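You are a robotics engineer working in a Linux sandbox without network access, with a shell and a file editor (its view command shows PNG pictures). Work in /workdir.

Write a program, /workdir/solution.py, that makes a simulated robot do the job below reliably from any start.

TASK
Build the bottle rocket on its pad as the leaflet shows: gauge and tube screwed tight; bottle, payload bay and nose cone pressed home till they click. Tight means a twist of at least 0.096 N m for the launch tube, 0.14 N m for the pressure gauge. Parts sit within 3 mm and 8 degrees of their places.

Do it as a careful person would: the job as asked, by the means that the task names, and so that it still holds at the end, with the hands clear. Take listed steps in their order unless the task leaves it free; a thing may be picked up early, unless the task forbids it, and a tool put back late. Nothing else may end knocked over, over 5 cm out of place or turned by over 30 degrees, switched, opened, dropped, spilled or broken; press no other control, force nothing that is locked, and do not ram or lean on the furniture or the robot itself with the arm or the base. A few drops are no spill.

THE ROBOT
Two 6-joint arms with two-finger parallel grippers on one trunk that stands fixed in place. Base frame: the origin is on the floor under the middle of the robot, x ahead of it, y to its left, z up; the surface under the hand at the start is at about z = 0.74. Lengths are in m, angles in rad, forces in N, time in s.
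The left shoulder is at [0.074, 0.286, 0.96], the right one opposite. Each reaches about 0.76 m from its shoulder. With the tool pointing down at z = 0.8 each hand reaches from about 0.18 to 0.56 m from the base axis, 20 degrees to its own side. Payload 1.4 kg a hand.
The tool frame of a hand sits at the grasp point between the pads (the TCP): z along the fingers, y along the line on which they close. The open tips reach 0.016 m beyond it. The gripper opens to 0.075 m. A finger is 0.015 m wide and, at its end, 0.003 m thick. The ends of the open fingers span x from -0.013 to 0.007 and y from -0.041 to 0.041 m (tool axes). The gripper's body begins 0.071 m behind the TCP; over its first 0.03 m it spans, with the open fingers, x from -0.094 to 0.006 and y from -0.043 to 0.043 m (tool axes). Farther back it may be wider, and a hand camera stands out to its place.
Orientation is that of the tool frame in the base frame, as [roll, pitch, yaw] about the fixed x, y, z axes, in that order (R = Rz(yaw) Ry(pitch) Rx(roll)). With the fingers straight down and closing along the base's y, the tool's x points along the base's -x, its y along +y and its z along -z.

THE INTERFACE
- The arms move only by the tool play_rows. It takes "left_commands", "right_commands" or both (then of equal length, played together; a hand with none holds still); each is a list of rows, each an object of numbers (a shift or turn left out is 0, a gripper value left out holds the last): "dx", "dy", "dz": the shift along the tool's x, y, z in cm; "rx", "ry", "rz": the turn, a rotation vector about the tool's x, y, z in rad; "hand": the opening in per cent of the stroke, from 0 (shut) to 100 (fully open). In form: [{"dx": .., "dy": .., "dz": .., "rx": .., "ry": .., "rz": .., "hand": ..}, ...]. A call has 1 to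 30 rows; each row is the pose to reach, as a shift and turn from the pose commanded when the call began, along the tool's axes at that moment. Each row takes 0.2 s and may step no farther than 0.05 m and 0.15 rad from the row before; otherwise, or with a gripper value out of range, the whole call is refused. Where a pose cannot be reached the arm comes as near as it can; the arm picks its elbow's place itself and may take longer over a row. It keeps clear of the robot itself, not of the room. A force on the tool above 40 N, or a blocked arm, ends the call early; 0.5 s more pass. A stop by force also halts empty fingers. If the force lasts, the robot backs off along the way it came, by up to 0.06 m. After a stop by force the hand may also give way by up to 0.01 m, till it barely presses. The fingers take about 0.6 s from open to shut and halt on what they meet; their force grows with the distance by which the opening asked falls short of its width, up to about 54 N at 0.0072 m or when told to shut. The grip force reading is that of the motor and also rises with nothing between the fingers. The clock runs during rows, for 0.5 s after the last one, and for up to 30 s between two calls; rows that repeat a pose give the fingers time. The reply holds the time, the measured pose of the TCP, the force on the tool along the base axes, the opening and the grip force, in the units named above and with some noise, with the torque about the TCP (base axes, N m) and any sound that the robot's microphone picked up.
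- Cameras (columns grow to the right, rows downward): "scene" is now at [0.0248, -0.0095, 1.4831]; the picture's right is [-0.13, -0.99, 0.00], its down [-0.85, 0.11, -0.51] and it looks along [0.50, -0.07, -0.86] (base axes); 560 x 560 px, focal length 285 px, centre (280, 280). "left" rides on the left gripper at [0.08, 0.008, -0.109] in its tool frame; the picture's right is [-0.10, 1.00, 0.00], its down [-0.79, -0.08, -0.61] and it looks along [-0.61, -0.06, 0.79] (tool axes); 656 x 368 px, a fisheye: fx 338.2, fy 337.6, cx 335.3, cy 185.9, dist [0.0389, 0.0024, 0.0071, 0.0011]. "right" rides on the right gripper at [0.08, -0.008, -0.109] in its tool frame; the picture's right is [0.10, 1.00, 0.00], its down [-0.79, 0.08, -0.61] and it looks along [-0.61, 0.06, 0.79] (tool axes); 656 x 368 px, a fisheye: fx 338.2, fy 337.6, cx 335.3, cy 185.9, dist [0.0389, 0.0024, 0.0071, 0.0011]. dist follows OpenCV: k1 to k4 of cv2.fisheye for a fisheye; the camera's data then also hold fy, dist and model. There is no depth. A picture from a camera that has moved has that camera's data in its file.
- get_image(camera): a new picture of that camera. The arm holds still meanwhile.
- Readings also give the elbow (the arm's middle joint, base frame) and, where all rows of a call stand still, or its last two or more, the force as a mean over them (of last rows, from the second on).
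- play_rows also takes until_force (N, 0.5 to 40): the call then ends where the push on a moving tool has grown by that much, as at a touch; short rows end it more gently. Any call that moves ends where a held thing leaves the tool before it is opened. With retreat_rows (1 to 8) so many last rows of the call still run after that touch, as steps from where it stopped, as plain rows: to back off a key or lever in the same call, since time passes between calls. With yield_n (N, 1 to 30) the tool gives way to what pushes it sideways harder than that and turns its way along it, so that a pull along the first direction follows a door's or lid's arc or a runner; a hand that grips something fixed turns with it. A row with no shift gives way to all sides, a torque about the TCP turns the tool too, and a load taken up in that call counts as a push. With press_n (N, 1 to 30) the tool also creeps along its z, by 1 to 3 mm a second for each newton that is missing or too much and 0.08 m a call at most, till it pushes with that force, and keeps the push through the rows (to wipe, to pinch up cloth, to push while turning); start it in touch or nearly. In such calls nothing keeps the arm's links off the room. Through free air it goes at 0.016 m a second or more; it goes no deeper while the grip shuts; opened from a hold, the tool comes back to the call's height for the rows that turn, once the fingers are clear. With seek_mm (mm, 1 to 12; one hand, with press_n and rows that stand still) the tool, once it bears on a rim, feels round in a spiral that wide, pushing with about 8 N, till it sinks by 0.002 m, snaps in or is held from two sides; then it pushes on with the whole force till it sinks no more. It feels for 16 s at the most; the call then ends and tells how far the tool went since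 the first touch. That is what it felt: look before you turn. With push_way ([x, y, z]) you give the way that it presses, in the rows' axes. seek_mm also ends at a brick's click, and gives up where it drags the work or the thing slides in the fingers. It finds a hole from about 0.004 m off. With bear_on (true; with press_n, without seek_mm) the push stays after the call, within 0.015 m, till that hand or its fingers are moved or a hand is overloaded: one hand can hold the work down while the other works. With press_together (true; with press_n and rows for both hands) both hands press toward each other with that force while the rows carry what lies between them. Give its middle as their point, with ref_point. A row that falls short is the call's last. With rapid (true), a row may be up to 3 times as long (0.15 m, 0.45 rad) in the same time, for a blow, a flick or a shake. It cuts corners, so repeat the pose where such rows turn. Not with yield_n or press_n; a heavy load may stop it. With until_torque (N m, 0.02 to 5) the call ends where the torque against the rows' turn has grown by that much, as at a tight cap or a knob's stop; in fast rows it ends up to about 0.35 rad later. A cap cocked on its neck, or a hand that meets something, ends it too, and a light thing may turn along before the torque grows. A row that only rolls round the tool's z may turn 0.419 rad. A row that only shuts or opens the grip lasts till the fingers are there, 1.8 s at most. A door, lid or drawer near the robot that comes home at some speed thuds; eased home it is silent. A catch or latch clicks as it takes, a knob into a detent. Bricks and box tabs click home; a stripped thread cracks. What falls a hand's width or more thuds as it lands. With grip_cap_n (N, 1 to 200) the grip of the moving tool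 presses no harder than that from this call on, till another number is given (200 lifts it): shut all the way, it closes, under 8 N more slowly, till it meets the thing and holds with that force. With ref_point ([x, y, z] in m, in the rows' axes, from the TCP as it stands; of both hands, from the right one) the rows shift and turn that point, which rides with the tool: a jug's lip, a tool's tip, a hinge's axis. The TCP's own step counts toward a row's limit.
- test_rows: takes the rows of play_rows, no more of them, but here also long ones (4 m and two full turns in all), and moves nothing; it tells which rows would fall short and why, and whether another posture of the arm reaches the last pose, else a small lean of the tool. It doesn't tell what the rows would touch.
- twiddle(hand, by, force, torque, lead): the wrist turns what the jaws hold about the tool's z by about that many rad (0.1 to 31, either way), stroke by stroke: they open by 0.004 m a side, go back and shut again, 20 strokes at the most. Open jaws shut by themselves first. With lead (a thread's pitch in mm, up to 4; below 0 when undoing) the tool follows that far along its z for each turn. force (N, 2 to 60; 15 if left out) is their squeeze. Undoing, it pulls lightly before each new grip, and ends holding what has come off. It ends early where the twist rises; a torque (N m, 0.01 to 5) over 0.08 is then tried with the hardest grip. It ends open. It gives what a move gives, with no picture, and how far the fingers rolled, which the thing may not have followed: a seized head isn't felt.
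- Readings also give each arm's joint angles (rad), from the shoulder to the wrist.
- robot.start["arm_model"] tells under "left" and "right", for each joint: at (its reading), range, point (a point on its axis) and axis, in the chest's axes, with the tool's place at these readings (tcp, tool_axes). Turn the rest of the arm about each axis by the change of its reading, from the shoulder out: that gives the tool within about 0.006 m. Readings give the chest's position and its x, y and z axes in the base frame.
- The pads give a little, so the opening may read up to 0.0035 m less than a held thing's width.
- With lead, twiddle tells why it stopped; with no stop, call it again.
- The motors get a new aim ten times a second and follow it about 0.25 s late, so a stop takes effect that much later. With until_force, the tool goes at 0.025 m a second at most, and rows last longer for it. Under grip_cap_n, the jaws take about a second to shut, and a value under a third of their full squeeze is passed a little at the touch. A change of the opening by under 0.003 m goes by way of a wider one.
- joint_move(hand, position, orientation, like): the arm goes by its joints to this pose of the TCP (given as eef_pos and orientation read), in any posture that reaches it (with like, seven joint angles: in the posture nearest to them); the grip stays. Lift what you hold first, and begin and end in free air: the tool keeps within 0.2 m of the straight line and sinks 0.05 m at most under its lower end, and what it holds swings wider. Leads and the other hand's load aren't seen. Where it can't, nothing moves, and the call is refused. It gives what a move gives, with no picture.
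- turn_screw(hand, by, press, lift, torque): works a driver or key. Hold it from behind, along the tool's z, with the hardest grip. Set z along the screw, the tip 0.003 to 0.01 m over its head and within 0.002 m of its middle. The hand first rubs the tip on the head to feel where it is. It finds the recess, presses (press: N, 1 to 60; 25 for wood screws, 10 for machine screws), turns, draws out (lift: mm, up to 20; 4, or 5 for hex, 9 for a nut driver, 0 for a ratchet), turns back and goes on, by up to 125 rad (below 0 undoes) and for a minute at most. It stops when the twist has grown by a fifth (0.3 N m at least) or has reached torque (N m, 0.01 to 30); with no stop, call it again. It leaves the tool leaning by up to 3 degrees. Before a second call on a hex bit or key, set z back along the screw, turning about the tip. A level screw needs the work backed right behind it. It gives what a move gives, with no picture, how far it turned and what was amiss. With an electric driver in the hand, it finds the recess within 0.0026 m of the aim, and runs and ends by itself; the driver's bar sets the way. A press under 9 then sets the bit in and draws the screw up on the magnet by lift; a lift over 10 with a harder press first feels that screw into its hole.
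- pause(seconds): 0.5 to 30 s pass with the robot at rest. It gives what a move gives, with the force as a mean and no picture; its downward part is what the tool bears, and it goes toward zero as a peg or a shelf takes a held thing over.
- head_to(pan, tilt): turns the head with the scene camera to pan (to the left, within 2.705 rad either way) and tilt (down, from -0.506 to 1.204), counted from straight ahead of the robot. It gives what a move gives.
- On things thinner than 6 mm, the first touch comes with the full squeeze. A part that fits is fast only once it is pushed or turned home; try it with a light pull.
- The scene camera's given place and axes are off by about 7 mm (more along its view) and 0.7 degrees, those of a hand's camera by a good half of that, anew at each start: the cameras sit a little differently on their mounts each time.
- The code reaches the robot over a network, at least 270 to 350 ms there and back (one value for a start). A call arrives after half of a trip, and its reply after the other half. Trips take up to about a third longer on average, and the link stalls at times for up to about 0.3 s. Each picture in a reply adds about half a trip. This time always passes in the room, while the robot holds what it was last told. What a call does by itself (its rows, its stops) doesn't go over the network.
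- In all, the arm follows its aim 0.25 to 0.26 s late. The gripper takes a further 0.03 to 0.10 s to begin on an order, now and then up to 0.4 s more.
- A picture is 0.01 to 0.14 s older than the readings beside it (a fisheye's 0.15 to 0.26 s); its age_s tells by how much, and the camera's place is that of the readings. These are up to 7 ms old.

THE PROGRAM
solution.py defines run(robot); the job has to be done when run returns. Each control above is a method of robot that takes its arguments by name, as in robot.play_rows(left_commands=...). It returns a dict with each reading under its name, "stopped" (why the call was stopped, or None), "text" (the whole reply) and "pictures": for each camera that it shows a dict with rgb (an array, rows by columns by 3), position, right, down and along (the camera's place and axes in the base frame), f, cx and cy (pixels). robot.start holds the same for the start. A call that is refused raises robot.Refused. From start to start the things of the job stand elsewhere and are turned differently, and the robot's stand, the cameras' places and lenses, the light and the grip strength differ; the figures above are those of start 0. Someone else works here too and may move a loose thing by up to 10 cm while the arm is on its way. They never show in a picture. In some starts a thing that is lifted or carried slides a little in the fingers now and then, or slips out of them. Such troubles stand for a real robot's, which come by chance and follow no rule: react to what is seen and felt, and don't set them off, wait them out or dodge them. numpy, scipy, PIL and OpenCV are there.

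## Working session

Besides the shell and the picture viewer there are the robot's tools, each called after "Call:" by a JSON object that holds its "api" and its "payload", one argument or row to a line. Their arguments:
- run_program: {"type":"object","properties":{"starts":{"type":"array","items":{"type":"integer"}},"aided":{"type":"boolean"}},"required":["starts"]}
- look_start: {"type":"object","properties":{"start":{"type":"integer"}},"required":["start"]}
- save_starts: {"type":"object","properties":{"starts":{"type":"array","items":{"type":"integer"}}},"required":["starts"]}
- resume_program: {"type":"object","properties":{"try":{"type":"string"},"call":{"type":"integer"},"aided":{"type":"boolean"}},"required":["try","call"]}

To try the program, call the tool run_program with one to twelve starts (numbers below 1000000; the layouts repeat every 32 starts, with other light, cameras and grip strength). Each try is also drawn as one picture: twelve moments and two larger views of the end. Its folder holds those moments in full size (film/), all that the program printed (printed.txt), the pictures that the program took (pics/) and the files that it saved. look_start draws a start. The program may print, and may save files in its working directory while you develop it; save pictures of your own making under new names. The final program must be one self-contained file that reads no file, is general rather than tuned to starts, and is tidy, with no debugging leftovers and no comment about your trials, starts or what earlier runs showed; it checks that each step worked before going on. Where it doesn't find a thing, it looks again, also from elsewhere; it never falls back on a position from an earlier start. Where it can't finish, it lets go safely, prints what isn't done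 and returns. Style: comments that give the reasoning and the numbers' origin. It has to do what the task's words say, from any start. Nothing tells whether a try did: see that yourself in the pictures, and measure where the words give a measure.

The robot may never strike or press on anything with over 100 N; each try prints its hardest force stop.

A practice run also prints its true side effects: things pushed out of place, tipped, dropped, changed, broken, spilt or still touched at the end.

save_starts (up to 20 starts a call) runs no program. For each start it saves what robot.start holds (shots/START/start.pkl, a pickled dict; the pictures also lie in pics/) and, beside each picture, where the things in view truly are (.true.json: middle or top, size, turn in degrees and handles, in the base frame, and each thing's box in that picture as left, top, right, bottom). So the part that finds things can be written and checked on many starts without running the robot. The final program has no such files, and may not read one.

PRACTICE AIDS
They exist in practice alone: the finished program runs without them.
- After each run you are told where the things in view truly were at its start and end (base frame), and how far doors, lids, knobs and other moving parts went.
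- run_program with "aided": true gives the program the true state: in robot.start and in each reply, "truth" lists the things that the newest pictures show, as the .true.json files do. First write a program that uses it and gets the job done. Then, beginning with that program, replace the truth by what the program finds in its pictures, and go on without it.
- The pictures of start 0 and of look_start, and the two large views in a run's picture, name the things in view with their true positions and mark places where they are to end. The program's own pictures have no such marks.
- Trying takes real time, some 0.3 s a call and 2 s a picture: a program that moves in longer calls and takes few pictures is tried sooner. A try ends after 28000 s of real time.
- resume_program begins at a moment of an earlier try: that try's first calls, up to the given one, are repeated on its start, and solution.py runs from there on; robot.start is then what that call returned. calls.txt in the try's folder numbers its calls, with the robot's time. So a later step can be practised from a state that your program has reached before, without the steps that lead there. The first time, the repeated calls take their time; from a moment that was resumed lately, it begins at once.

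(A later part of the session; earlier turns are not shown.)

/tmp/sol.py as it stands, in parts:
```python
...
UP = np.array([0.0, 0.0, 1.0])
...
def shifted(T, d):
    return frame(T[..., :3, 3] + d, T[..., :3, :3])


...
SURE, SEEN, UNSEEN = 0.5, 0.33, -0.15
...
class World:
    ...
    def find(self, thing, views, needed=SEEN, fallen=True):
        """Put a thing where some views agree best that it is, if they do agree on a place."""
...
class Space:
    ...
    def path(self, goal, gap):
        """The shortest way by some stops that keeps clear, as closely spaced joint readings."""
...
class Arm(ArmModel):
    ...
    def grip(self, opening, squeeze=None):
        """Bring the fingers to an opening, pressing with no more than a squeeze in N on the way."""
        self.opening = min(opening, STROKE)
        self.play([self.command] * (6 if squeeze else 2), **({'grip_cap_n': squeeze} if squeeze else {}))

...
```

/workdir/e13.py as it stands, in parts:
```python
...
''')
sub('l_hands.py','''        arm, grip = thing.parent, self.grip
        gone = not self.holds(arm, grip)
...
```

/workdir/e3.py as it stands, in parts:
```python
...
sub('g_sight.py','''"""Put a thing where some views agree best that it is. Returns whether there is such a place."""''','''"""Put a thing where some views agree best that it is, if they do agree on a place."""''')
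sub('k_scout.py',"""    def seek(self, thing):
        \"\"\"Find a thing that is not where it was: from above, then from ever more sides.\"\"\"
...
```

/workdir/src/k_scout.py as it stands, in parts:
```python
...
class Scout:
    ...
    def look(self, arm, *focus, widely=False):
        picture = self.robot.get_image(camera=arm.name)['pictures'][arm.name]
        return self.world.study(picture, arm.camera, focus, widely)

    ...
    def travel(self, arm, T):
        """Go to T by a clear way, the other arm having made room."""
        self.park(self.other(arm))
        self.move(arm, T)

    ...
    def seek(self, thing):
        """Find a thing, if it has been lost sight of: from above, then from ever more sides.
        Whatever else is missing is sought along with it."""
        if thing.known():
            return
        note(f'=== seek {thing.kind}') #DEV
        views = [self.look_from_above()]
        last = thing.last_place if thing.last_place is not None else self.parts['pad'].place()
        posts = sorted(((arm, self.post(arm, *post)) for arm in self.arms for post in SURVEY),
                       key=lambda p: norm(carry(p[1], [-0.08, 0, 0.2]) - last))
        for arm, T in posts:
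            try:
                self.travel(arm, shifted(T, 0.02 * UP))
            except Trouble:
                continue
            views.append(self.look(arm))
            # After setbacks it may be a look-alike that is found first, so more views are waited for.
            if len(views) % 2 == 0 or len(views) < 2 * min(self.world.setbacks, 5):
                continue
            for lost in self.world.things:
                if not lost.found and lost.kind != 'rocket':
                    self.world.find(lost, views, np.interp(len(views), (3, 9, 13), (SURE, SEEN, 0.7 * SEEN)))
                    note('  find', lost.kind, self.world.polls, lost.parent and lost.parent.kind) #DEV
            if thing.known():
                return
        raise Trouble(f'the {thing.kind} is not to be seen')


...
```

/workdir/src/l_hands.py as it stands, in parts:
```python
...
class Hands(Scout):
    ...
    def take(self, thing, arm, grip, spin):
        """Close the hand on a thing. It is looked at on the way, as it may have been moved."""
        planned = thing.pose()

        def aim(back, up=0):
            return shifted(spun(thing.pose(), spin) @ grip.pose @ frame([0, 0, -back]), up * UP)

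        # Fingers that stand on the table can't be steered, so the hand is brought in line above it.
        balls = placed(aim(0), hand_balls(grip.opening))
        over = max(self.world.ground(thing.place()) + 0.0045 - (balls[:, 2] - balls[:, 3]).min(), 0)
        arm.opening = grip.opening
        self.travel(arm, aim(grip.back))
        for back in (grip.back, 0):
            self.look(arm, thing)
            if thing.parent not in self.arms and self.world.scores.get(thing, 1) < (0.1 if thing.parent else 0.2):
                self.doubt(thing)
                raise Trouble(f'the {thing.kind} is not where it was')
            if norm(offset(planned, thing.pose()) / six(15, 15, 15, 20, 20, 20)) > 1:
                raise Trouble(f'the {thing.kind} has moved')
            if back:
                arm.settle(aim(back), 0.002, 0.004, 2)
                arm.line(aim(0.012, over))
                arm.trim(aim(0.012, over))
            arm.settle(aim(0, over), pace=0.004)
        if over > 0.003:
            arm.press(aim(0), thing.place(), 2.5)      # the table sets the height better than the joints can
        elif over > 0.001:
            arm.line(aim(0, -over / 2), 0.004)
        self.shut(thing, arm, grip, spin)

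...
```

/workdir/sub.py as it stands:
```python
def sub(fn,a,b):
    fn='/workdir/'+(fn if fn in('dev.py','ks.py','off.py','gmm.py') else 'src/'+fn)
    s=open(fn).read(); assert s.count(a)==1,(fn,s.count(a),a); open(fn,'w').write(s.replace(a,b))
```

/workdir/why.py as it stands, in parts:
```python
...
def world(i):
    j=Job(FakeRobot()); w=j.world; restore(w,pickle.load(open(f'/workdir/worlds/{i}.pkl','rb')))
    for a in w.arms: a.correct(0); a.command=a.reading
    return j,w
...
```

```bash
cd /workdir && cat src/a_base.py src/i_arm.py src/h_space.py
```

```text
import contextlib
import dataclasses
import functools
import itertools
import math
import operator
from dataclasses import dataclass

import cv2
import numpy as np
from scipy.sparse.csgraph import dijkstra
from scipy.spatial import ConvexHull
from scipy.spatial.distance import cdist
from scipy.spatial.transform import Rotation

MM = 1e-3
DEG = math.pi / 180
TURN = 2 * math.pi
TABLE = 0.74
UP = np.array([0.0, 0.0, 1.0])


class Trouble(Exception):
    """A step did not go as planned; it may be tried again."""


# ---------------------------------------------------------------------------
# Rigid motions, as 4 x 4 matrices (most helpers take stacks of them too)
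# ---------------------------------------------------------------------------

def frame(p=(0, 0, 0), R=np.eye(3)):
    p = np.asarray(p, float)
    T = np.zeros(np.broadcast_shapes(p.shape[:-1], R.shape[:-2]) + (4, 4))
    T[..., :3, :3], T[..., :3, 3], T[..., 3, 3] = R, p, 1
    return T


def rot(w):
    """The rotation matrix of a rotation vector."""
    x, y, z = w
    a = math.sqrt(x * x + y * y + z * z) + 1e-12
    K = np.array([[0, -z, y], [z, 0, -x], [-y, x, 0]]) / a
    return np.eye(3) + math.sin(a) * K + (1 - math.cos(a)) * K @ K


def rot_about(k, a):
    i, j = (k + 1) % 3, (k + 2) % 3
    R = np.zeros(np.shape(a) + (3, 3))
    R[..., k, k] = 1
    R[..., i, i] = R[..., j, j] = np.cos(a)
    R[..., j, i] = np.sin(a)
    R[..., i, j] = -R[..., j, i]
    return R


rot_x, rot_y, rot_z = (functools.partial(rot_about, k) for k in range(3))


def rotvec(R):
    return Rotation.from_matrix(R[..., :3, :3]).as_rotvec()


def inv(T):
    R = T[..., :3, :3].swapaxes(-1, -2)
    return frame(-(R @ T[..., :3, 3:])[..., 0], R)


def carry(T, points):
    points = np.asarray(points, float)
    if points.ndim == 1:
        return T[..., :3, :3] @ points + T[..., :3, 3]
    return points @ T[..., :3, :3].swapaxes(-1, -2) + T[..., None, :3, 3]


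def nudged(T, d):
    """T shifted by d[:3] and turned about its own origin by d[3:], both in the outer axes."""
    return frame(T[..., :3, 3] + d[:3], rot(d[3:]) @ T[..., :3, :3])


def offset(A, B):
    """The d for which nudged(A, d) is B."""
    return np.r_[B[:3, 3] - A[:3, 3], rotvec(B[:3, :3] @ A[:3, :3].T)]


def shifted(T, d):
    return frame(T[..., :3, 3] + d, T[..., :3, :3])


def spun(T, angle):
    """T turned about its own z."""
    return T @ frame(R=rot_z(angle))


def swung(T, centre, R):
    """T turned by R about a point."""
    return frame(centre - R @ centre, R) @ T


def norm(v):
    return np.sqrt((np.asarray(v) ** 2).sum(-1))


def unit(v):
    return v / (norm(v)[..., None] + 1e-12)


def wrap(a, period=TURN):
    return (a + period / 2) % period - period / 2


def heading(v):
    return np.arctan2(v[..., 1], v[..., 0])


def level(a):
    return np.stack([np.cos(a), np.sin(a), np.zeros_like(a)], -1)


def lean(T):
    return math.acos(np.clip(T[2, 2], -1, 1))


def onto(a, b):
    """The smallest rotation that takes the direction a to b."""
    axis = np.cross(a, b)
    return rot(unit(axis) * math.atan2(norm(axis), np.dot(a, b)))


def twists(axes, points):
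    """Columns (shift of the world's origin, turn) of unit turns about the given lines."""
    return np.hstack([np.cross(points, axes), axes]).T


def pose_twists(origin, axes=np.eye(3)):
    """The twists of three shifts along, and three turns about, the columns of axes."""
    return np.hstack([np.vstack([axes, np.zeros((3, 3))]), twists(axes.T, origin)])


def six(*values):
    """Three lengths in mm and three angles in degrees, in m and rad."""
    return np.array(values) * np.repeat([MM, DEG], 3)


# ---------------------------------------------------------------------------
# Moving an arm
# ---------------------------------------------------------------------------

class Arm(ArmModel):
    """The poses given to these methods are where the tool is to be in truth."""

    def __init__(self, robot, state, name, start):
        super().__init__(state, name, start)
        self.robot = robot
        self.command = self.reading
        self.lead = np.zeros(6)     # what is added to a command, against sag and friction
        self.opening = STROKE
        self.parked = False
        self.stopped, self.heard = None, ''
        self.adrift, self.joint_angles = False, None

    def play(self, commands, **options):
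        """Play poses as the motors count them. Returns False if that was stopped on the way."""
        self.parked = False
        for first in range(0, len(commands), 30):
            batch = commands[first:first + 30]
            steps = inv(self.command) @ np.array(batch)
            rows = [dict(zip(('dx', 'dy', 'dz', 'rx', 'ry', 'rz', 'hand'),
                             map(float, (*100 * D[:3, 3], *rotvec(D), 100 * self.opening / STROKE))))
                    for D in steps]
            try:
                reply = self.robot.play_rows(**{f'{self.name}_commands': rows}, **options)
            except self.robot.Refused as refusal:
                raise Trouble(f'a move of the {self.name} arm was refused: {refusal}') from None
            self.read(reply)
            self.command, self.joint_angles = batch[-1], reply[f'{self.name}_joint angles']
            self.heard += str(reply.get('heard') or '')
            self.stopped = reply['stopped'] or ('out of reach' in reply['text'] and 'out of reach')
            if self.stopped:
                self.command, self.adrift = self.reading, True
                return False
        return True

    def take_bearings(self):
        """After a stop, rows count from where the tool was at that moment, which is not told. Half a
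        degree of doubt is 5 mm at arm's length. A move by the joints is given outright, and ends that."""
        here = self.reading
        with contextlib.suppress(self.robot.Refused):
            self.read(self.robot.joint_move(
                hand=self.name, position=here[:3, 3].tolist(), like=list(self.joint_angles),
                orientation=Rotation.from_matrix(here[:3, :3]).as_euler('xyz').tolist()))
            self.command, self.adrift = here, False

    def follow(self, q, pace=0.045, hold=0, **options):
        """Go along joint readings, at most pace (one figure, or one for each) in a row's time."""
        poses = np.concatenate([[self.command], nudged(forward(self.side, q)[2], self.lead)])
        steps = inv(poses[:-1]) @ poses[1:]
        pace = np.broadcast_to(pace, len(q))
        # A row may step 0.05 m and 0.15 rad; slow rows turn more slowly too.
        time = np.r_[0, np.cumsum(np.maximum(
            norm(steps[:, :3, 3]) / pace, norm(rotvec(steps)) / np.minimum(0.13, 8 * pace)) + 1e-9)]
        commands = []
        for t in np.linspace(0, time[-1], math.ceil(time[-1]) + 1)[1:]:
            i = min(np.searchsorted(time, t), len(q)) - 1
            share = (t - time[i]) / (time[i + 1] - time[i])
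            commands.append(nudged(poses[i], share * offset(poses[i], poses[i + 1])))
        return self.play(commands + commands[-1:] * hold, **options)

    def reach(self, poses):
        q = self.solve(np.array(poses))
        if slack(q).min() < 0:
            raise Trouble(f'out of the {self.name} arm\'s reach')
        return q

    def line(self, T, pace=0.015):
        """Go straight to T."""
        if not self.follow(self.reach([T]), pace):
            raise Trouble(f'the {self.name} arm was stopped: {self.stopped}')

    def settle(self, T, across=0.001, along=0.002, tries=4, pace=0.015):
        """Go straight to T, and correct until the readings agree: across and along the upright.
        The height is corrected only once, as the fingers may be standing on something."""
        self.line(T, pace)
        for again in range(tries):
            miss = offset(self.tool, T)
            if norm(miss[:2]) < across and (abs(miss[2]) < along or again) and norm(miss[3:]) < 0.012:
                return
            self.trim(T, [0.7, 0.7, 0, 0.7, 0.7, 0.7] if again else [0.9, 0.9, 0.9, 0.7, 0.7, 0.7])
            self.line(T, pace)

    def trim(self, T, share=0.9, point=None):
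        """From now on, make up for a share of the tool's miss of T, as it shows at some point."""
        miss = offset(self.tool, T)
        lever = np.zeros(3) if point is None else point - self.tool[:3, 3]
        miss[:3] += np.cross(miss[3:], lever)
        miss *= share
        miss[:3] -= np.cross(miss[3:], lever)
        self.lead = np.clip(self.lead + miss, -LEAD_LIMIT, LEAD_LIMIT)

    def press(self, T, point, force):
        """With the tool at T, bear down on a point with so many N.

        Each joint is sent as far beyond as its share of the load calls for. A command that merely
        lay lower would also push outward, and cock the part."""
        torques = np.cross(self.axes, point - self.points) @ (-force * UP)
        if not self.follow(self.reach([T]) + torques / STIFFNESS, 0.008, hold=1):
            raise Trouble(f'the {self.name} arm was stopped: {self.stopped}')

    def grip(self, opening, squeeze=None):
        """Bring the fingers to an opening, pressing with no more than a squeeze in N on the way."""
        self.opening = min(opening, STROKE)
        self.play([self.command] * (6 if squeeze else 2), **({'grip_cap_n': squeeze} if squeeze else {}))

    def roll_lag(self):
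        """By how much the last joint trails its command, clockwise."""
        return (inverse(self.side, self.command) - self.q)[5]

    def ease(self):
        """Stop pushing against whatever the hand has met."""
        self.follow(self.q[None], 0.015)


LEAD_LIMIT = six(10, 10, 14, 2, 2, 2)       # more than sag and friction call for
STIFFNESS = np.array([120, 120, 120, 45, 11, 11])   # of the joints, in N m for each rad of lag


# ---------------------------------------------------------------------------
# Keeping clear of things
# ---------------------------------------------------------------------------

ROOMY = 0.035       # clearances are not told apart beyond this
STROKE = 0.075      # the gripper's full opening


def finger_balls():
    """Balls (x, y, z, radius) that fill the finger on the +y side."""
    balls = []
    for z in (13.7, 8, 1, -7, -15, -24, -34, -45, -55):
        front, back, inner, outer, thin = (np.interp(-z, -FINGER[:, 0], c) for c in FINGER.T[1:])
        for share in np.linspace(0, 1, math.ceil((front - back) / (9 - min(z, 0) / 8)) + 1):
            r = (outer + share * (thin - outer) - inner) / 2
            balls.append((front - r + share * (back - front + 2 * r), inner + r, z, r))
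    return np.array(balls) * MM


FINGER_BALLS = finger_balls()
# The gripper's body, its motor, the camera and its stalk; all are 4 mm larger than life.
BODY_BALLS = np.array(
    [(x, y, -84, 22) for x in (-78, -56, -32, -10) for y in (-38, -13, 13, 38)]
    + [(-44, 0, z, 42) for z in (-125, -160)] + [(80, y, -110, 19) for y in (-7, 7)]
    + [(x, 0, -128 + x / 5, 12) for x in (5, 25, 45, 62)]) * MM


def hand_balls(gap, load=np.zeros((0, 4))):
    """The hand's balls and those of its load, for an opening or for each of a stack of openings."""
    balls = np.vstack([BODY_BALLS, load, FINGER_BALLS, FINGER_BALLS * [1, -1, 1, 1]])
    side = np.repeat([0, 0.5, -0.5], [len(BODY_BALLS) + len(load), len(FINGER_BALLS), len(FINGER_BALLS)])
    return balls + np.multiply.outer(gap, np.outer(side, [0, 1, 0, 0]))


def link_balls(points):
    """Balls along the forearm and the wrist."""
    share = np.linspace(0, 1, 6)[:, None]
    line = points[..., 2:3, :] * (1 - share) + points[..., 3:4, :] * share
    line = np.concatenate([line, points[..., 4:5, :]], -2)
    return np.concatenate([line, np.full(line.shape[:-1] + (1,), 0.055)], -1)


def placed(T, balls):
    centres = carry(T, balls[..., :3])
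    return np.concatenate([centres, np.broadcast_to(balls[..., 3:], centres.shape[:-1] + (1,))], -1)


def room_between(a, b):
    """The narrowest gap between two sets of balls."""
    return (cdist(a[:, :3], b[:, :3]) - a[:, 3:] - b[:, 3]).min()


class Space:
    """What one arm has to keep clear of."""

    def __init__(self, world, arm, ignore=(), loaded=False, other_arm=True):
        self.arm = arm
        # The loose bottle stands on its neck and falls at a touch, so it is given a wider berth.
        self.solids = [(inv(t.pose()), t.shape, 0.012 * (t.kind == 'bottle' and not t.parent))
                       for t in world.things if t.known() and not any(t.rides_on(n) for n in (*ignore, arm))]
        self.solids.append((np.eye(4), TRUNK, 0))
        self.load = np.vstack([np.zeros((0, 4))] + [np.pad(carry(t.local, t.shape.skin), ((0, 0), (0, 1)))
                                                    for t in world.things if loaded and t.parent is arm])
        other = world.arms[world.arms[0] is arm]
        self.other = np.vstack([link_balls(other.points), placed(other.tool, BODY_BALLS[::3]),
                                [[*other.tool[:3, 3], 0.05]]]) if other_arm else np.zeros((0, 4))

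    def clearance(self, q, gap, grazing=False):
        """How far the arm stays from everything, for each of a stack of joint readings.

        With grazing, the fingertips may come down to the table."""
        points, _, tool = self.arm.chain(q)
        balls = np.concatenate([link_balls(points), placed(tool, hand_balls(gap, self.load))], 1)
        centres, radii = balls[..., :3].reshape(-1, 3), balls[..., 3].ravel()
        room = centres[:, 2] - radii - TABLE
        if grazing:
            room[(radii < 0.005) & (room > -0.0015)] += 0.01
        room = np.minimum(room, ROOMY)
        for T, shape, berth in self.solids:
            middle, far = carry(inv(T), shape.centre), shape.radius + berth + ROOMY
            near = np.flatnonzero(centres[:, 2] - radii < middle[2] + far)
            near = near[norm(centres[near] - middle) - radii[near] < far]
            if len(near):
                room[near] = np.minimum(room[near], shape.distance(carry(T, centres[near])) - radii[near] - berth)
        room = room.reshape(len(q), -1).min(1)
        # The robot's own guard against meeting itself takes the gripper's body to be 12 mm larger still.
        body = placed(tool, BODY_BALLS).reshape(-1, 4)
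        room = np.minimum(room, (TRUNK.distance(body[:, :3]) - body[:, 3] - 0.012).reshape(len(q), -1).min(1))
        coarse = balls[:, ::3]
        if len(self.other):
            apart = norm(coarse[:, :, None, :3] - self.other[:, :3]) - self.other[:, 3] - 0.02
            room = np.minimum(room, (apart.min(2) - coarse[..., 3]).min(1))
        # The arm's own foot is a column 0.05 m in radius under its shoulder.
        camera = carry(tool, BODY_BALLS[18, :3]) - shoulder(self.arm.side)
        return np.minimum(room, np.where(camera[:, 2] < 0.08, norm(camera[:, :2]) - 0.07, ROOMY))

    def sweep(self, a, b):
        """Joint readings from a to b, close enough together for nothing to slip between them."""
        return np.linspace(a, b, 2 + int(self.length(a, b) / 0.008))

    @staticmethod
    def length(a, b):
        """About how far the hand's farthest point goes; the figures are each joint's lever."""
        return norm((a - b) * [0.5, 0.5, 0.4, 0.24, 0.18, 0.12])

    def stops(self, start, goal):
        """Where a path may turn: above and behind both of its ends, and high over the table."""
        arm, poses = self.arm, []
        for q in (start, goal):
            T = arm.chain(q)[2]
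            back, home = -T[:3, 2], -level(q[0])
            poses += [shifted(T, way * far) for far in (0.03, 0.07, 0.13, 0.2)
                      for way in (UP, back, unit(UP + home), unit(UP + 3 * home))]
        for bearing in np.linspace(start[0], goal[0], 3):
            poses += [frame(shoulder(arm.side) + out * level(bearing) + up * UP, pointing(bearing, tilt))
                      for out, up, tilt in ((0.3, 0, 0.1), (0.45, 0.03, 0.55), (0.33, 0.17, 0.5),
                                            (0.48, 0.17, 0.9))]
        stops = arm.solve(np.array(poses))
        return np.vstack([start, goal, stops[slack(stops) > 0.03]])

    def path(self, goal, gap):
        """The shortest way by some stops that keeps clear, as closely spaced joint readings."""
        stops = self.stops(self.arm.q, goal)
        ends, at_ends = self.arm.chain(stops[:2])[2][:, :3, 3], self.clearance(stops[:2], gap)

        def spare(q, wanted):
            """Near its ends a path can't be asked for more room than the ends have."""
            away = norm(self.arm.chain(q)[2][:, None, :3, 3] - ends)
            asked = at_ends - 0.0015 + wanted * 10 * np.maximum(away - 0.05, 0)
            return self.clearance(q, gap) - np.minimum(wanted, asked.min(1))

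        for wanted in (0.025, 0.008):
            cost = self.length(stops[:, None], stops) + 0.03
            bad = spare(stops, wanted) < 0
            cost[bad] = cost[:, bad] = 0
            proved = set()
            for _ in range(120):
                _, before = dijkstra(cost, indices=1, return_predecessors=True)
                if before[0] < 0:
                    break
                route = [0]
                while route[-1] != 1:
                    route.append(before[route[-1]])
                legs = list(zip(route, route[1:]))
                for i, j in legs:
                    if (i, j) not in proved and spare(self.sweep(stops[i], stops[j]), wanted).min() < 0:
                        cost[i, j] = cost[j, i] = 0
                        break
                    proved.add((i, j))
                else:
                    return np.vstack([self.sweep(stops[i], stops[j])[1:] for i, j in legs])
        raise Trouble(f'no clear way for the {self.arm.name} arm')
```

```bash
cd /workdir && cat dev.py; cat build.py; grep -n "TROUBLE\|seek\|find" runs/038_start110/log.txt | head -60
```

```text
# ------------------------------- development only -------------------------------
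import pickle, time, os, sys, traceback
np.set_printoptions(precision=1, suppress=True, linewidth=220)
NAMES={'launch pad':'pad','neck seal':'seal','release collar':'collar','fin can':'can','rocket fin':'fin','ballast weight':'ballast','rolled parachute':'chute','launch tube':'tube','rocket bottle':'bottle','payload bay':'bay','nose cone':'nose','pressure gauge':'gauge','fin holder':'rack','bottle holder':'stand'}
def snapshot(w):
    M=w.state.members; d=[]
    for m in M:
        e={k:v for k,v in m.__dict__.items() if k not in('state','parent','shape','robot','fingers','camera','at','seat')}
        if hasattr(m,'parent'): e['parent']=M.index(m.parent) if m.parent else None
        d.append(e)
    return dict(members=d,P=np.float32(w.state.P),colours={M.index(k):v for k,v in w.table_colours.items()},footprint=w.footprint)
def restore(w,s):
    M=w.state.members; w.state.P=np.float64(s['P']); w.table_colours={M[k]:v for k,v in s['colours'].items()}; w.footprint=s['footprint']
    if len(s['members'])<len(M): w.state.P=np.pad(w.state.P,(0,6))
    for m,e in zip(M,s['members']):
        m.__dict__.update(e)
        if isinstance(m,Thing) and 'touched' not in e: m.touched=False
        if isinstance(m,Thing) and 'screwed' not in e: m.screwed=False
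        if isinstance(m,Thing) and 'missed_at' not in e: m.missed_at=[]
        if 'parent' in e: m.parent=None if e['parent'] is None else M[e['parent']]
class Tap:
    def __init__(s,robot,n=0): s.robot=robot; s.start=robot.start; s.Refused=robot.Refused; s.n=n; s.truth=None; s.moves=open('moves.pkl','wb'); s.clock=0
    def __getattr__(s,k):
        def call(**kw):
            if s.n>LIMIT or time.time()-T0>60*MINUTES: raise Enough
            r=getattr(s.robot,k)(**kw); s.n+=1; s.clock=r.get('clock',s.clock)
            if k=='get_image': s.truth=r.get('truth')
            if r.get('stopped') or r.get('heard') or 'out of reach' in r['text']:
                extra=[l for l in r['text'].split('\n') if not l.startswith(('clock','left_','right_','chest','head','truth','left joints','right joints','stops so far'))]
                note('  >>',' '.join(extra)[:230])
            return r
        return call
TAP=None; RESUME=None; STOP=None
BRIEF=[]; LOG=None; LIMIT=1600; T0=time.time(); MINUTES=56
class Enough(BaseException): pass
def note(*a):
    if LOG is None: return
    s=' '.join(map(str,a)); print(f'[{TAP.n}]',s,file=LOG,flush=True)
    if s.startswith('aligned') and BRIEF: BRIEF[-1]+='+'
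    if s.startswith(('===','turn can','askew')): BRIEF.append(f"{TAP.n} {s.replace('=== ','').split(' [')[0]}")
    if s.startswith('TROUBLE'): BRIEF.append(f'{TAP.n} !{s[8:75]}')
_study=World.study
def study(w,picture,camera,focus=(),widely=False):
    if TAP is None: return _study(w,picture,camera,focus,widely)
    pickle.dump(dict(n=TAP.n,world=snapshot(w),pic={k:v for k,v in picture.items() if k!='rgb'},camera=w.state.members.index(camera),focus=[w.state.members.index(t) for t in focus],search=widely,truth=TAP.truth,grip=JOB.grip and JOB.grip.__dict__),LOOKS); LOOKS.flush()
    t=time.process_time(); had=[x for x in w.things if x.found]; v=_study(w,picture,camera,focus,widely); CPU[0]+=time.process_time()-t
    s=f"look {'scene' if camera is w.head_camera else camera.parent.name[0]}"
    for x in w.things:
        if x in focus or x.found!=(x in had):
            s+=f" | {x.kind}{'' if x.found else ' LOST'} {w.scores.get(x,np.nan):.2f}"
            c=[t for t in TAP.truth or [] if NAMES.get(t['name'])==x.kind]
            if c and x.known():
                p=x.middle()+(x.pose()[:3,0]*.01 if x.kind=='pad' else 0); t=min(c,key=lambda t:norm(p-t['centre'])); e=(p-t['centre'])*1e3
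                if x.kind in('pad','rack','stand'): e[2]=0
                s+=f" e{e} t{lean(x.pose())/DEG:.0f}/{t['tilt']}"
    if '|' in s: note(s)
    return v
World.study=study
_play=Arm.play
def play(a,commands,**o):
    r=_play(a,commands,**o)
    if TAP: pickle.dump(dict(n=TAP.n,arm=a.name,rows=len(commands),cmd=commands[-1],read=a.reading,tool=a.tool,q=a.q,lead=a.lead,force=a.force,moment=a.moment,gap=a.gap,opt=o,stopped=a.stopped),TAP.moves); TAP.moves.flush()
    return r
Arm.play=play
def mark(job):
    if TAP: pickle.dump(dict(n=TAP.n,world=snapshot(job.world),grip=job.grip and job.grip.__dict__),MARKS); MARKS.flush(); note('mark')
def done(job,number,kind): return number-5<4-len(job.free_rails()) if kind=='fin' else job.parts[kind].built
def loadall(fn):
    f=open(fn,'rb'); out=[]
    while True:
        try: out.append(pickle.load(f))
        except EOFError: return out
CPU=[0]
def run(robot):
    global TAP,LOOKS,MARKS,JOB,LOG
    LOG=open('log.txt','w')
    LOOKS=open('looks.pkl','wb'); MARKS=open('marks.pkl','wb'); TAP=Tap(robot,RESUME[1] if RESUME else 0); start=robot.start
    if RESUME:
        import glob
        TAP.start=dict(start,pictures=pickle.load(open('/workdir/shots/0/start.pkl','rb'))['pictures'])
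    JOB=job=Job(TAP)
    if RESUME:
        m=[m for f in('looks','marks') for m in loadall(f'/workdir/runs/{RESUME[0]}/{f}.pkl') if m['n']==RESUME[1]][-1]; restore(job.world,m['world']); job.survey=lambda:None; job.grip=m['grip'] and Grip(**m['grip'])
        for t in job.world.things:
            if t.built: t.seat=Seat(t,t.parent,t.local,SET_DOWN)
    try: (STOP or Job.work)(job); job.wind_up()
    except (Trouble,Enough) as e: BRIEF.append('END '+repr(e)); traceback.print_exc(file=LOG)
    except Exception: BRIEF.append(traceback.format_exc()[-500:])
    B=[b for i,b in enumerate(BRIEF) if b.split(' ',1)[-1] not in [x.split(' ',1)[-1] for x in BRIEF[max(0,i-2):i]] or 'fin' in b]
    LOG.flush(); print('; '.join(B)[-1300:],f'| cpu {time.process_time():.0f} real {(time.time()-T0)/60:.0f} min')
import sys,glob,re,os
def source(dev=True,upto='z'):
    out=''
    for f in sorted(glob.glob('/workdir/src/[a-z]_*.py')):
        if os.path.basename(f)[0]>upto: continue
        out+=open(f).read()
    out=out.replace('#SHADES\n',open('/workdir/src/shades.txt').read())
    if not dev: out=''.join(l for l in out.splitlines(True) if '#DEV' not in l)
    return out
if __name__=='__main__':
    final='final' in sys.argv
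    s=source(not final)
    if not final:
        s+=open('/workdir/dev.py').read()
        for extra in sys.argv[1:]: s+=open(extra).read()
    open('/workdir/solution.py','w').write(s); compile(s,'solution.py','exec'); print(len(s.splitlines()),'lines')
84:[154] TROUBLE the tube is not where it was
86:[154] === seek tube
87:[161]   find tube [(0.72, [0.75, 0.07]), (0.66, [0.75, 0.07])] stand
90:[163] TROUBLE the tube is not where it was
92:[163] === seek tube
93:[175]   find tube [(0.79, [0.75, 0.07]), (0.72, [0.75, 0.07])] stand
96:[178] TROUBLE the tube is not where it was
98:[178] === seek tube
99:[195]   find tube [(0.8, [0.75, 0.07]), (0.73, [0.75, 0.07])] stand
102:[197] TROUBLE the tube is not where it was
104:[197] === seek tube
105:[220]   find tube [(0.77, [0.75, 0.07]), (0.7, [0.75, 0.07])] stand
108:[222] TROUBLE the tube is not where it was
110:[222] === seek tube
111:[248] TROUBLE the tube is not to be seen
113:[248] === seek tube
114:[274] TROUBLE the tube is not to be seen
116:[274] === seek tube
117:[300] TROUBLE the tube is not to be seen
119:[300] === seek tube
120:[326] TROUBLE the tube is not to be seen
122:[326] === seek tube
123:[352] TROUBLE the tube is not to be seen
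136:    self.seek(thing)
138:  File "solution.py", line 2188, in seek
```

```bash
cd /workdir && cat > /tmp/e.py <<'EOF'
import sys; sys.path.insert(0,'/workdir')
from sub import sub
sub('k_scout.py','''        for arm, T in posts:
            try:
                self.travel(arm, shifted(T, 0.02 * UP))
            except Trouble:
                continue
            views.append(self.look(arm))
            # After setbacks it may be a look-alike that is found first, so more views are waited for.
            if len(views) % 2 == 0 or len(views) < 2 * min(self.world.setbacks, 5):
                continue
            for lost in self.world.things:
                if not lost.found and lost.kind != 'rocket':
                    self.world.find(lost, views, np.interp(len(views), (3, 9, 13), (SURE, SEEN, 0.7 * SEEN)))
''','''        for count, (arm, T) in enumerate(posts, 1):
            with contextlib.suppress(Trouble):
                self.travel(arm, shifted(T, 0.02 * UP))
                views.append(self.look(arm))
            # After setbacks it may be a look-alike that is found first, so more views are waited for.
            if count % 2 or count < 2 * min(self.world.setbacks, 5):
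                continue
            for lost in self.world.things:
                if not lost.found and lost.kind != 'rocket':
                    self.world.find(lost, views, np.interp(count, (2, 8, 12), (SURE, SEEN, 0.7 * SEEN)))
''')
sub('l_hands.py','''        arm.opening = grip.opening
        self.travel(arm, aim(grip.back))
        for back in (grip.back, 0):
            self.look(arm, thing)
            if thing.parent not in self.arms and self.world.scores.get(thing, 1) < (0.1 if thing.parent else 0.2):
''','''        # A pale part hardly shows against the wall. So it takes proof of absence to doubt a part that is
        # in a holder, and ever more to doubt a loose one again.
        needed = UNSEEN if thing.parent else 0.2 - 0.1 * min(self.world.setbacks, 3)
        arm.opening = grip.opening
        self.travel(arm, aim(grip.back))
        for back in (grip.back, 0):
            self.look(arm, thing)
            if thing.parent not in self.arms and self.world.scores.get(thing, 1) < needed:
''')
EOF
python3 /tmp/e.py; cat att.py; for s in 111 112 114; do echo == $s; awk '/=== bottle/{p=1} /=== bay/{p=0} p' runs/038_start$s/log.txt | grep -v "^\[[0-9]*\]   to" | cut -c1-170 | head -60; done
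```

```text
import re,sys,glob,numpy as np,collections
np.set_printoptions(precision=1,suppress=True,linewidth=200)
MOUTH=dict(fin=44.3,tube=16,gauge=8,collar=None)
kind=sys.argv[1]; mouth=float(sys.argv[2])
for pat in sys.argv[3:]:
  R=[]
  for d in sorted(glob.glob(f'runs/{pat}')):
    if d[5:] in('034_start71','034_start43','032_start39','030_start12'): continue
    cur=None; steps=[]; A=[]
    for l in open(d+'/log.txt',errors='ignore'):
        m=re.match(r'\[(\d+)\] === (.*)',l)
        if m: cur=m[2].split()[0] if m[2].split()[0]!='turn' else cur
        m=re.match(r'\[(\d+)\]   to (\S+) h (\S+) off \[\s*(\S+)\s+(\S+?)\s*\]',l)
        if m and cur==kind:
            a=list(map(float,m.groups()))
            if not A or a[1]>A[-1][-1][1]+0.01: A.append([])
            A[-1].append(a)
    for a in A:
        a=np.array(a); ok=a[:,2].min()<mouth-3; i=np.argmax(a[:,2]<mouth+1) if (a[:,2]<mouth+1).any() else None
        R.append((d[5:],int(a[0,0]),ok,None if i is None else np.hypot(*a[max(i-1,0),3:5]),None if i is None else np.hypot(*a[i,3:5]),a[:,2].min(),len(a)))
  print(pat,len(R),'ok',sum(r[2] for r in R),'never reached the mouth',sum(r[3] is None for r in R))
  for ok in (True,False): print('  ',ok,'before',np.sort([r[3] for r in R if r[2]==ok and r[3] is not None]),'\n      at',np.sort([r[4] for r in R if r[2]==ok and r[3] is not None]))
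== 111
[1003] === bottle
[1003] leg 2.8 left tilt 60 goal
[1006] look l | bottle 0.83 e[ 7.5 -1.8  0.6] t0/0
[1012] look l | bottle 0.80 e[ 7.5 -1.9  0.6] t0/0
[1014] gap 50.3
[1016]   reconsider bottle 105 13 [42. 38. 36.]
[1016] look l | bottle 0.81 e[ 3.8 -4.5  1.9] t1/2
[1016] leg 2.5 left tilt 60 goal
[1018] look l | bottle 0.45 e[-0.1 -1.3  0.4] t1/1 | tube nan e[ 3.  -4.1  0.3] t0/0
[1020] helper worth 2.6 far 0.25
[1021] aligned bottle aside [0. 0. 0.]
[1022] look l | bottle 0.43 e[ 0.  -1.2  1. ] t0/1 | tube nan e[ 3.  -4.1  0.3] t0/0
[1023] look r | bottle 0.83 e[ 0.3 -1.6  0.9] t0/1 | tube 1.09 e[ 3.  -4.1  0.3] t0/0
[1026] look l | bottle 0.43 e[-0.2 -2.1  0.9] t0/1 | tube nan e[ 3.  -4.1  0.3] t0/0
[1027] look r | bottle 0.82 e[-0.1 -2.3  0.9] t0/1 | tube 1.16 e[ 3.  -4.1  0.3] t0/0
[1037] aligned bottle aside [-0.6  0.5  0. ]
[1038] look l | bottle 0.42 e[-0.2 -1.1  1. ] t1/2 | tube nan e[ 3.  -4.1  0.3] t0/0
[1039] look r | bottle 0.83 e[ 0.3 -1.6  1. ] t1/2 | tube 1.20 e[ 3.3 -4.   0.2] t0/0
[1042] look l | bottle 0.43 e[ 0.5 -0.9  0.3] t1/1 | tube nan e[ 3.3 -4.   0.2] t0/0
[1043] look r | bottle 0.83 e[ 0.4 -0.9  0.4] t1/1 | tube 0.87 e[ 3.4 -4.   0.2] t0/0
[1050] aligned bottle aside [ 0.1 -1.1  0. ]
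[1051] look l | bottle 0.44 e[ 0.8 -1.8  0.2] t1/0 | tube nan e[ 3.4 -4.   0.2] t0/0
[1052]   reconsider bottle 144 25 [49. 38. 42.]
[1052] look r | bottle 0.76 e[ 3.7 -4.3  1.5] t1/0 | tube 1.20 e[ 3.6 -4.1  0.2] t1/0
[1055]   reconsider bottle 106 18 [45. 40. 31.]
[1055] look l | bottle 0.38 e[ 1.5 -1.1  1.2] t2/1 | tube nan e[ 3.6 -4.1  0.2] t1/0
[1056] look r | bottle 0.83 e[ 2.1 -1.8  1. ] t2/1 | tube 0.85 e[ 3.6 -4.1  0.2] t1/0
[1059] aligned bottle aside [0.8 1.  0. ]
[1060] look l | bottle 0.44 e[ 0.4 -0.8  0. ] t1/1 | tube nan e[ 3.6 -4.1  0.2] t1/0
[1061] look r | bottle 0.83 e[ 0.9 -1.2  0.2] t1/1 | tube 1.20 e[ 3.7 -4.1  0.2] t1/0
[1064] look l | bottle 0.44 e[ 1.7 -1.4  0.7] t1/0 | tube nan e[ 3.7 -4.1  0.2] t1/0
[1065] look r | bottle 0.85 e[ 2.  -1.6  0.8] t1/0 | tube 1.13 e[ 3.8 -4.1  0.1] t1/0
[1075] aligned bottle aside [-1.5 -0.3  0. ]
[1076] look l | bottle 0.38 e[-0.1 -1.7  0.3] t1/1 | tube nan e[ 3.8 -4.1  0.1] t1/0
[1077] look r | bottle 0.84 e[-0.1 -1.7  0.5] t0/1 | tube 1.21 e[ 4.  -4.1  0.1] t1/0
[1080] look l | bottle 0.41 e[-0.1 -2.4  1. ] t0/0 | tube nan e[ 4.  -4.1  0.1] t1/0
[1081] look r | bottle 0.85 e[-0.2 -2.4  1. ] t0/0 | tube 1.09 e[ 4.  -4.1  0.1] t1/0
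[1090] aligned bottle aside [ 1.4 -0.9  0. ]
[1091] look l | bottle 0.46 e[ 1.  -1.2  0.6] t0/1 | tube nan e[ 4.  -4.1  0.1] t1/0
[1092]   reconsider bottle 145 20 [46. 26. 41.]
[1092] look r | bottle 0.76 e[ 4.  -4.1  2.1] t1/1 | tube 1.26 e[ 4.2 -4.2  0.2] t1/0
[1095]   reconsider bottle 107 16 [41. 38. 40.]
[1095] look l | bottle 0.51 e[ 2.1 -1.   0.1] t1/1 | tube nan e[ 4.2 -4.2  0.2] t1/0
[1096]   reconsider bottle 144 24 [51. 49. 48.]
[1096] look r | bottle 0.76 e[ 4.5 -3.3  1.7] t0/1 | tube 0.86 e[ 4.2 -4.3  0.2] t1/0
[1101] aligned bottle aside [-0.5  1.8  0. ]
[1102] look l | bottle 0.54 e[ 3.9 -3.4  0.6] t2/2 | tube nan e[ 4.2 -4.3  0.2] t1/0
[1103] look r | bottle 0.64 e[ 4.4 -3.9  1.2] t2/2 | tube 1.27 e[ 4.3 -4.3  0.2] t1/0
[1106] look l | bottle 0.52 e[ 3.3 -4.   0.6] t0/1 | tube nan e[ 4.3 -4.3  0.2] t1/0
[1107] look r | bottle 0.77 e[ 3.7 -4.4  0.9] t1/1 | tube 1.22 e[ 4.3 -4.3  0.2] t1/0
[1118] aligned bottle aside [-0.9 -1.8  0. ]
[1119] look l | bottle 0.58 e[ 2.1 -3.8 -0.1] t1/1 | tube nan e[ 4.3 -4.3  0.2] t1/0
[1120] look r | bottle 0.70 e[ 3.  -4.8  0.2] t1/1 | tube 1.32 e[ 4.4 -4.4  0.2] t1/0
[1123] look l | bottle 0.59 e[ 2.6 -3.6  0.9] t1/0 | tube nan e[ 4.4 -4.4  0.2] t1/0
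[1124] look r | bottle 0.77 e[ 3.1 -4.1  1.1] t1/0 | tube 1.03 e[ 4.4 -4.4  0.2] t1/0
[1141]   >> heard: snap
[1141]   press h -2.1 off [-0.3 -0.1  0.  -0.1 -0.4  0.1] F [-0.9  1.3  5.3] snap
[1142]   press h -2.3 off [ 1.8  0.3  0.  -0.4 -0.6  0.3] F [-5.3  4.6  4.8] snap
[1146] look l | bottle 0.53 e[ 2.4 -2.   0. ] t1/0
[1147] look r | bottle 0.82 e[ 3.4 -3.  -0.4] t1/0
== 112
[636] === bottle
[636] leg 2.5 left tilt 30 goal
[638] look l | bottle 0.85 e[1.6 7.5 0.5] t0/0
[645] look l | bottle 0.87 e[1.6 7.5 0.5] t0/0
[649] gap 50.8
[651] look l | bottle 0.97 e[ 0.9  7.1 -0.1] t2/0
[651] leg 2.5 left tilt 32 goal
[653] look l | bottle 0.93 e[3.7 5.4 0.7] t0/2 | tube nan e[5.2 4.  0.1] t0/0
[655] helper worth 2.7 far 0.25
[656] aligned bottle aside [0. 0. 0.]
[657] look l | bottle 0.93 e[ 4.4  4.9 -0.5] t0/2 | tube nan e[5.2 4.  0.1] t0/0
[658] look r | bottle 0.76 e[4.4 5.2 0.4] t0/2 | tube 1.14 e[5.2 4.  0.1] t0/0
[661] look l | bottle 0.91 e[3.1 4.7 0.2] t0/2 | tube nan e[5.2 4.  0.1] t0/0
[662] look r | bottle 0.77 e[4.3 4.8 0.4] t0/2 | tube 0.98 e[5.2 4.  0.1] t0/0
[673] aligned bottle aside [-0.6  0.5  0. ]
[674] look l | bottle 0.91 e[4.3 5.  0.5] t3/2 | tube nan e[5.2 4.  0.1] t0/0
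[675] look r | bottle 0.68 e[4.2 5.2 1. ] t3/2 | tube 1.30 e[5.  3.6 0. ] t0/0
[678] look l | bottle 0.91 e[3.8 4.8 0.3] t0/1 | tube nan e[5.  3.6 0. ] t0/0
[679] look r | bottle 0.86 e[3.7 4.8 0.6] t0/1 | tube 1.06 e[5.  3.5 0. ] t0/0
[688] aligned bottle aside [ 0.1 -1.1  0. ]
[689] look l | bottle 0.92 e[4.7 5.2 0.7] t2/1 | tube nan e[5.  3.5 0. ] t0/0
[690] look r | bottle 0.80 e[4.3 5.4 1.1] t2/1 | tube 1.31 e[3.9 3.1 0.1] t0/0
[693] look l | bottle 0.90 e[3.3 4.6 1.3] t0/1 | tube nan e[3.9 3.1 0.1] t0/0
[694] look r | bottle 0.88 e[3.2 4.7 1.5] t0/1 | tube 1.18 e[4.  3.1 0.1] t0/0
[704] aligned bottle aside [0.8 1.  0. ]
[705] look l | bottle 0.87 e[3.4 5.1 1.6] t1/0 | tube nan e[4.  3.1 0.1] t0/0
[706] look r | bottle 0.80 e[3.1 5.2 1.8] t2/0 | tube 1.38 e[4.3 3.5 0.2] t0/0
[709] look l | bottle 0.82 e[3.2 5.7 2. ] t0/1 | tube nan e[4.2 3.5 0.2] t0/0
[710] look r | bottle 0.88 e[3.1 5.7 2. ] t0/1 | tube 1.14 e[4.4 3.5 0.2] t0/0
[719] aligned bottle aside [-1.5 -0.3  0. ]
[720] look l | bottle 0.85 e[3.8 5.2 1.8] t2/1 | tube nan e[4.4 3.5 0.2] t0/0
[721] look r | bottle 0.86 e[3.9 5.3 1.8] t2/1 | tube 1.33 e[4.6 3.6 0.3] t0/0
[724] look l | bottle 0.84 e[2.6 4.6 1.9] t0/1 | tube nan e[4.6 3.6 0.3] t0/0
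[725] look r | bottle 0.86 e[2.8 4.8 2. ] t0/1 | tube 1.14 e[4.7 3.5 0.4] t0/0
[734] aligned bottle aside [ 1.4 -0.9  0. ]
[735] look l | bottle 0.81 e[3.4 5.8 2.3] t2/2 | tube nan e[4.7 3.5 0.4] t0/0
[736] look r | bottle 0.83 e[3.6 5.8 2.1] t2/2 | tube 1.40 e[5.  3.5 0.4] t0/0
[739] look l | bottle 0.81 e[2.7 6.  1.3] t0/1 | tube nan e[5.  3.5 0.4] t0/0
[740] look r | bottle 0.89 e[2.9 6.1 1.4] t0/1 | tube 1.26 e[5.  3.5 0.5] t0/0
[750] aligned bottle aside [-0.5  1.8  0. ]
[751] look l | bottle 0.76 e[2.7 4.9 2.4] t1/2 | tube nan e[5.  3.5 0.5] t0/0
[752] look r | bottle 0.82 e[3.2 5.  2.1] t2/2 | tube 1.38 e[5.1 3.5 0.5] t0/0
[755] look l | bottle 0.80 e[3.4 5.7 1.9] t0/1 | tube nan e[5.1 3.5 0.5] t0/0
[756] look r | bottle 0.89 e[3.6 5.7 2. ] t0/1 | tube 1.21 e[5.2 3.5 0.5] t0/0
[765] aligned bottle aside [-0.9 -1.8  0. ]
[766] look l | bottle 0.82 e[3.6 6.5 2.3] t0/1 | tube nan e[5.2 3.4 0.5] t0/0
[767] look r | bottle 0.83 e[4.  6.6 2.1] t0/1 | tube 1.37 e[5.3 3.4 0.6] t0/0
[770] look l | bottle 0.77 e[2.8 5.2 3.5] t1/0 | tube nan e[5.3 3.4 0.6] t0/0
[771]   reconsider bottle 146 17 [43. 41. 38. 32. 14.  5.  6.  0.  1.]
[771] look r | bottle 0.78 e[5.7 3.3 3.8] t3/0 | tube 1.06 e[5.4 3.4 0.6] t0/0
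[782] aligned bottle aside [2.  0.7 0. ]
[783] look l | bottle 0.78 e[4.6 4.2 1.6] t1/1 | tube nan e[5.4 3.4 0.6] t0/0
[784] look r | bottle 0.67 e[4.5 4.3 2.1] t1/1 | tube 1.33 e[5.4 3.4 0.7] t0/0
[787] look l | bottle 0.81 e[4.6 4.7 0.8] t0/1 | tube nan e[5.4 3.4 0.7] t0/0
[788] look r | bottle 0.72 e[4.6 4.7 1. ] t0/1 | tube 1.27 e[5.5 3.3 0.7] t0/0
[799] aligned bottle aside [-2.1  0.9  0. ]
[800] look l | bottle 0.83 e[4.4 4.2 1.2] t0/1 | tube nan e[5.4 3.3 0.7] t0/0
[801] look r | bottle 0.80 e[4.9 4.3 1.3] t1/1 | tube 1.38 e[5.5 3.3 0.7] t0/0
[804] look l | bottle 0.81 e[3.5 3.2 1.9] t0/1 | tube nan e[5.5 3.3 0.7] t0/0
[805] look r | bottle 0.82 e[3.6 3.4 1.8] t1/1 | tube 1.27 e[5.6 3.2 0.8] t0/0
== 114
[658] === bottle
[658] leg 2.5 left tilt 30 goal
[661] look l | bottle 0.94 e[-6.   9.5  0.6] t0/0
[670] look l | bottle 0.95 e[-6.   9.4  0.6] t0/0
[675] gap 49.9
[677] look l | bottle 0.89 e[-7.1  8.1  0.4] t2/0
[677] leg 2.5 left tilt 32 goal
[679]   reconsider bottle 120 7 [51. 55. 42.  9.  9.  4.  7.  1.  0.]
[679] look l | bottle 0.84 e[ 0.   5.1 -1. ] t1/1 | tube nan e[-0.5  5.5  0.1] t0/0
[681] helper worth 2.7 far 0.25
[682] aligned bottle aside [0. 0. 0.]
[683] look l | bottle 0.91 e[0.7 6.2 0.4] t0/3 | tube nan e[-0.5  5.5  0.1] t0/0
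[684] look r | bottle 0.87 e[0.7 6.3 1.1] t1/3 | tube 1.28 e[-0.5  5.5  0.1] t0/0
[687] look l | bottle 0.94 e[0.8 5.8 0.4] t0/2 | tube nan e[-0.5  5.5  0.1] t0/0
[688] look r | bottle 0.77 e[0.9 5.7 0.7] t1/2 | tube 1.22 e[-0.5  5.5  0.1] t0/0
[701] aligned bottle aside [-0.6  0.5  0. ]
[702] look l | bottle 0.94 e[-0.1  5.7  0.4] t4/2 | tube nan e[-0.8  5.6  0.1] t0/0
[703] look r | bottle 0.81 e[0.6 5.5 1. ] t3/2 | tube 1.15 e[0.1 5.3 0.1] t0/0
[706] look l | bottle 0.94 e[0.1 6.1 0.3] t1/1 | tube nan e[0.1 5.4 0.1] t0/0
[707] look r | bottle 0.82 e[0.5 5.9 0.5] t1/1 | tube 1.05 e[0.2 5.3 0.2] t0/0
[718] aligned bottle aside [ 0.1 -1.1  0. ]
[719] look l | bottle 0.93 e[-0.2  6.3  0.8] t3/1 | tube nan e[-0.1  5.6  0.1] t0/0
[720] look r | bottle 0.87 e[1.1 5.6 0.7] t2/1 | tube 1.23 e[0.8 5.3 0.2] t0/0
[723] look l | bottle 0.90 e[1.2 5.3 0.2] t0/1 | tube nan e[0.7 5.3 0.2] t0/0
[724] look r | bottle 0.80 e[1.5 5.2 0.6] t0/1 | tube 1.25 e[0.8 5.2 0.2] t0/0
[734] aligned bottle aside [0.8 1.  0. ]
[735] look l | bottle 0.85 e[-0.7  4.8 -0.3] t2/1 | tube nan e[0.9 5.3 0.2] t0/0
[736]   reconsider bottle 148 17 [57. 16. 50. 14.  7.  0.  0.  0.  0.]
[736] look r | bottle 0.75 e[1.1 3.4 1.1] t1/1 | tube 1.33 e[1.4 5.3 0.2] t0/0
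[739] look l | bottle 0.75 e[0.8 4.8 0.7] t1/1 | tube nan e[1.3 5.2 0.2] t0/0
[740] look r | bottle 0.84 e[1.2 4.6 1. ] t1/1 | tube 1.32 e[1.4 5.2 0.2] t0/0
[751] aligned bottle aside [-1.5 -0.3  0. ]
[752] look l | bottle 0.77 e[0.3 5.  0.8] t2/1 | tube nan e[1.4 5.2 0.3] t0/0
[753] look r | bottle 0.79 e[1.3 4.2 1.1] t1/1 | tube 1.36 e[1.6 5.  0.2] t0/0
[756] look l | bottle 0.76 e[-0.8  4.2  0.5] t0/2 | tube nan e[1.5 4.8 0.3] t0/0
[757]   reconsider bottle 146 22 [52. 45. 47.]
[757] look r | bottle 0.80 e[2.1 2.9 1.8] t1/2 | tube 1.32 e[1.5 4.7 0.3] t0/0
[777]   >> heard: snap
[777]   press h 0.1 off [ 0.9 -1.   0.   0.2 -0.  -0.1] F [ 3.2 -1.9  2.9] snap
[781] look l | bottle 0.77 e[ 0.6  5.  -0.1] t1/0
[782] look r | bottle 0.91 e[1.2 4.5 0. ] t0/0
[782] home? bottle [-0.5  0.2 -0.2] lean 0.7 score 0.91
[783] look l | pad nan e[-0.2  6.4  0. ] t0/0
[784] look r | pad nan e[-0.2  6.4  0. ] t0/0
[784] askew -1.2
[784] mark
```

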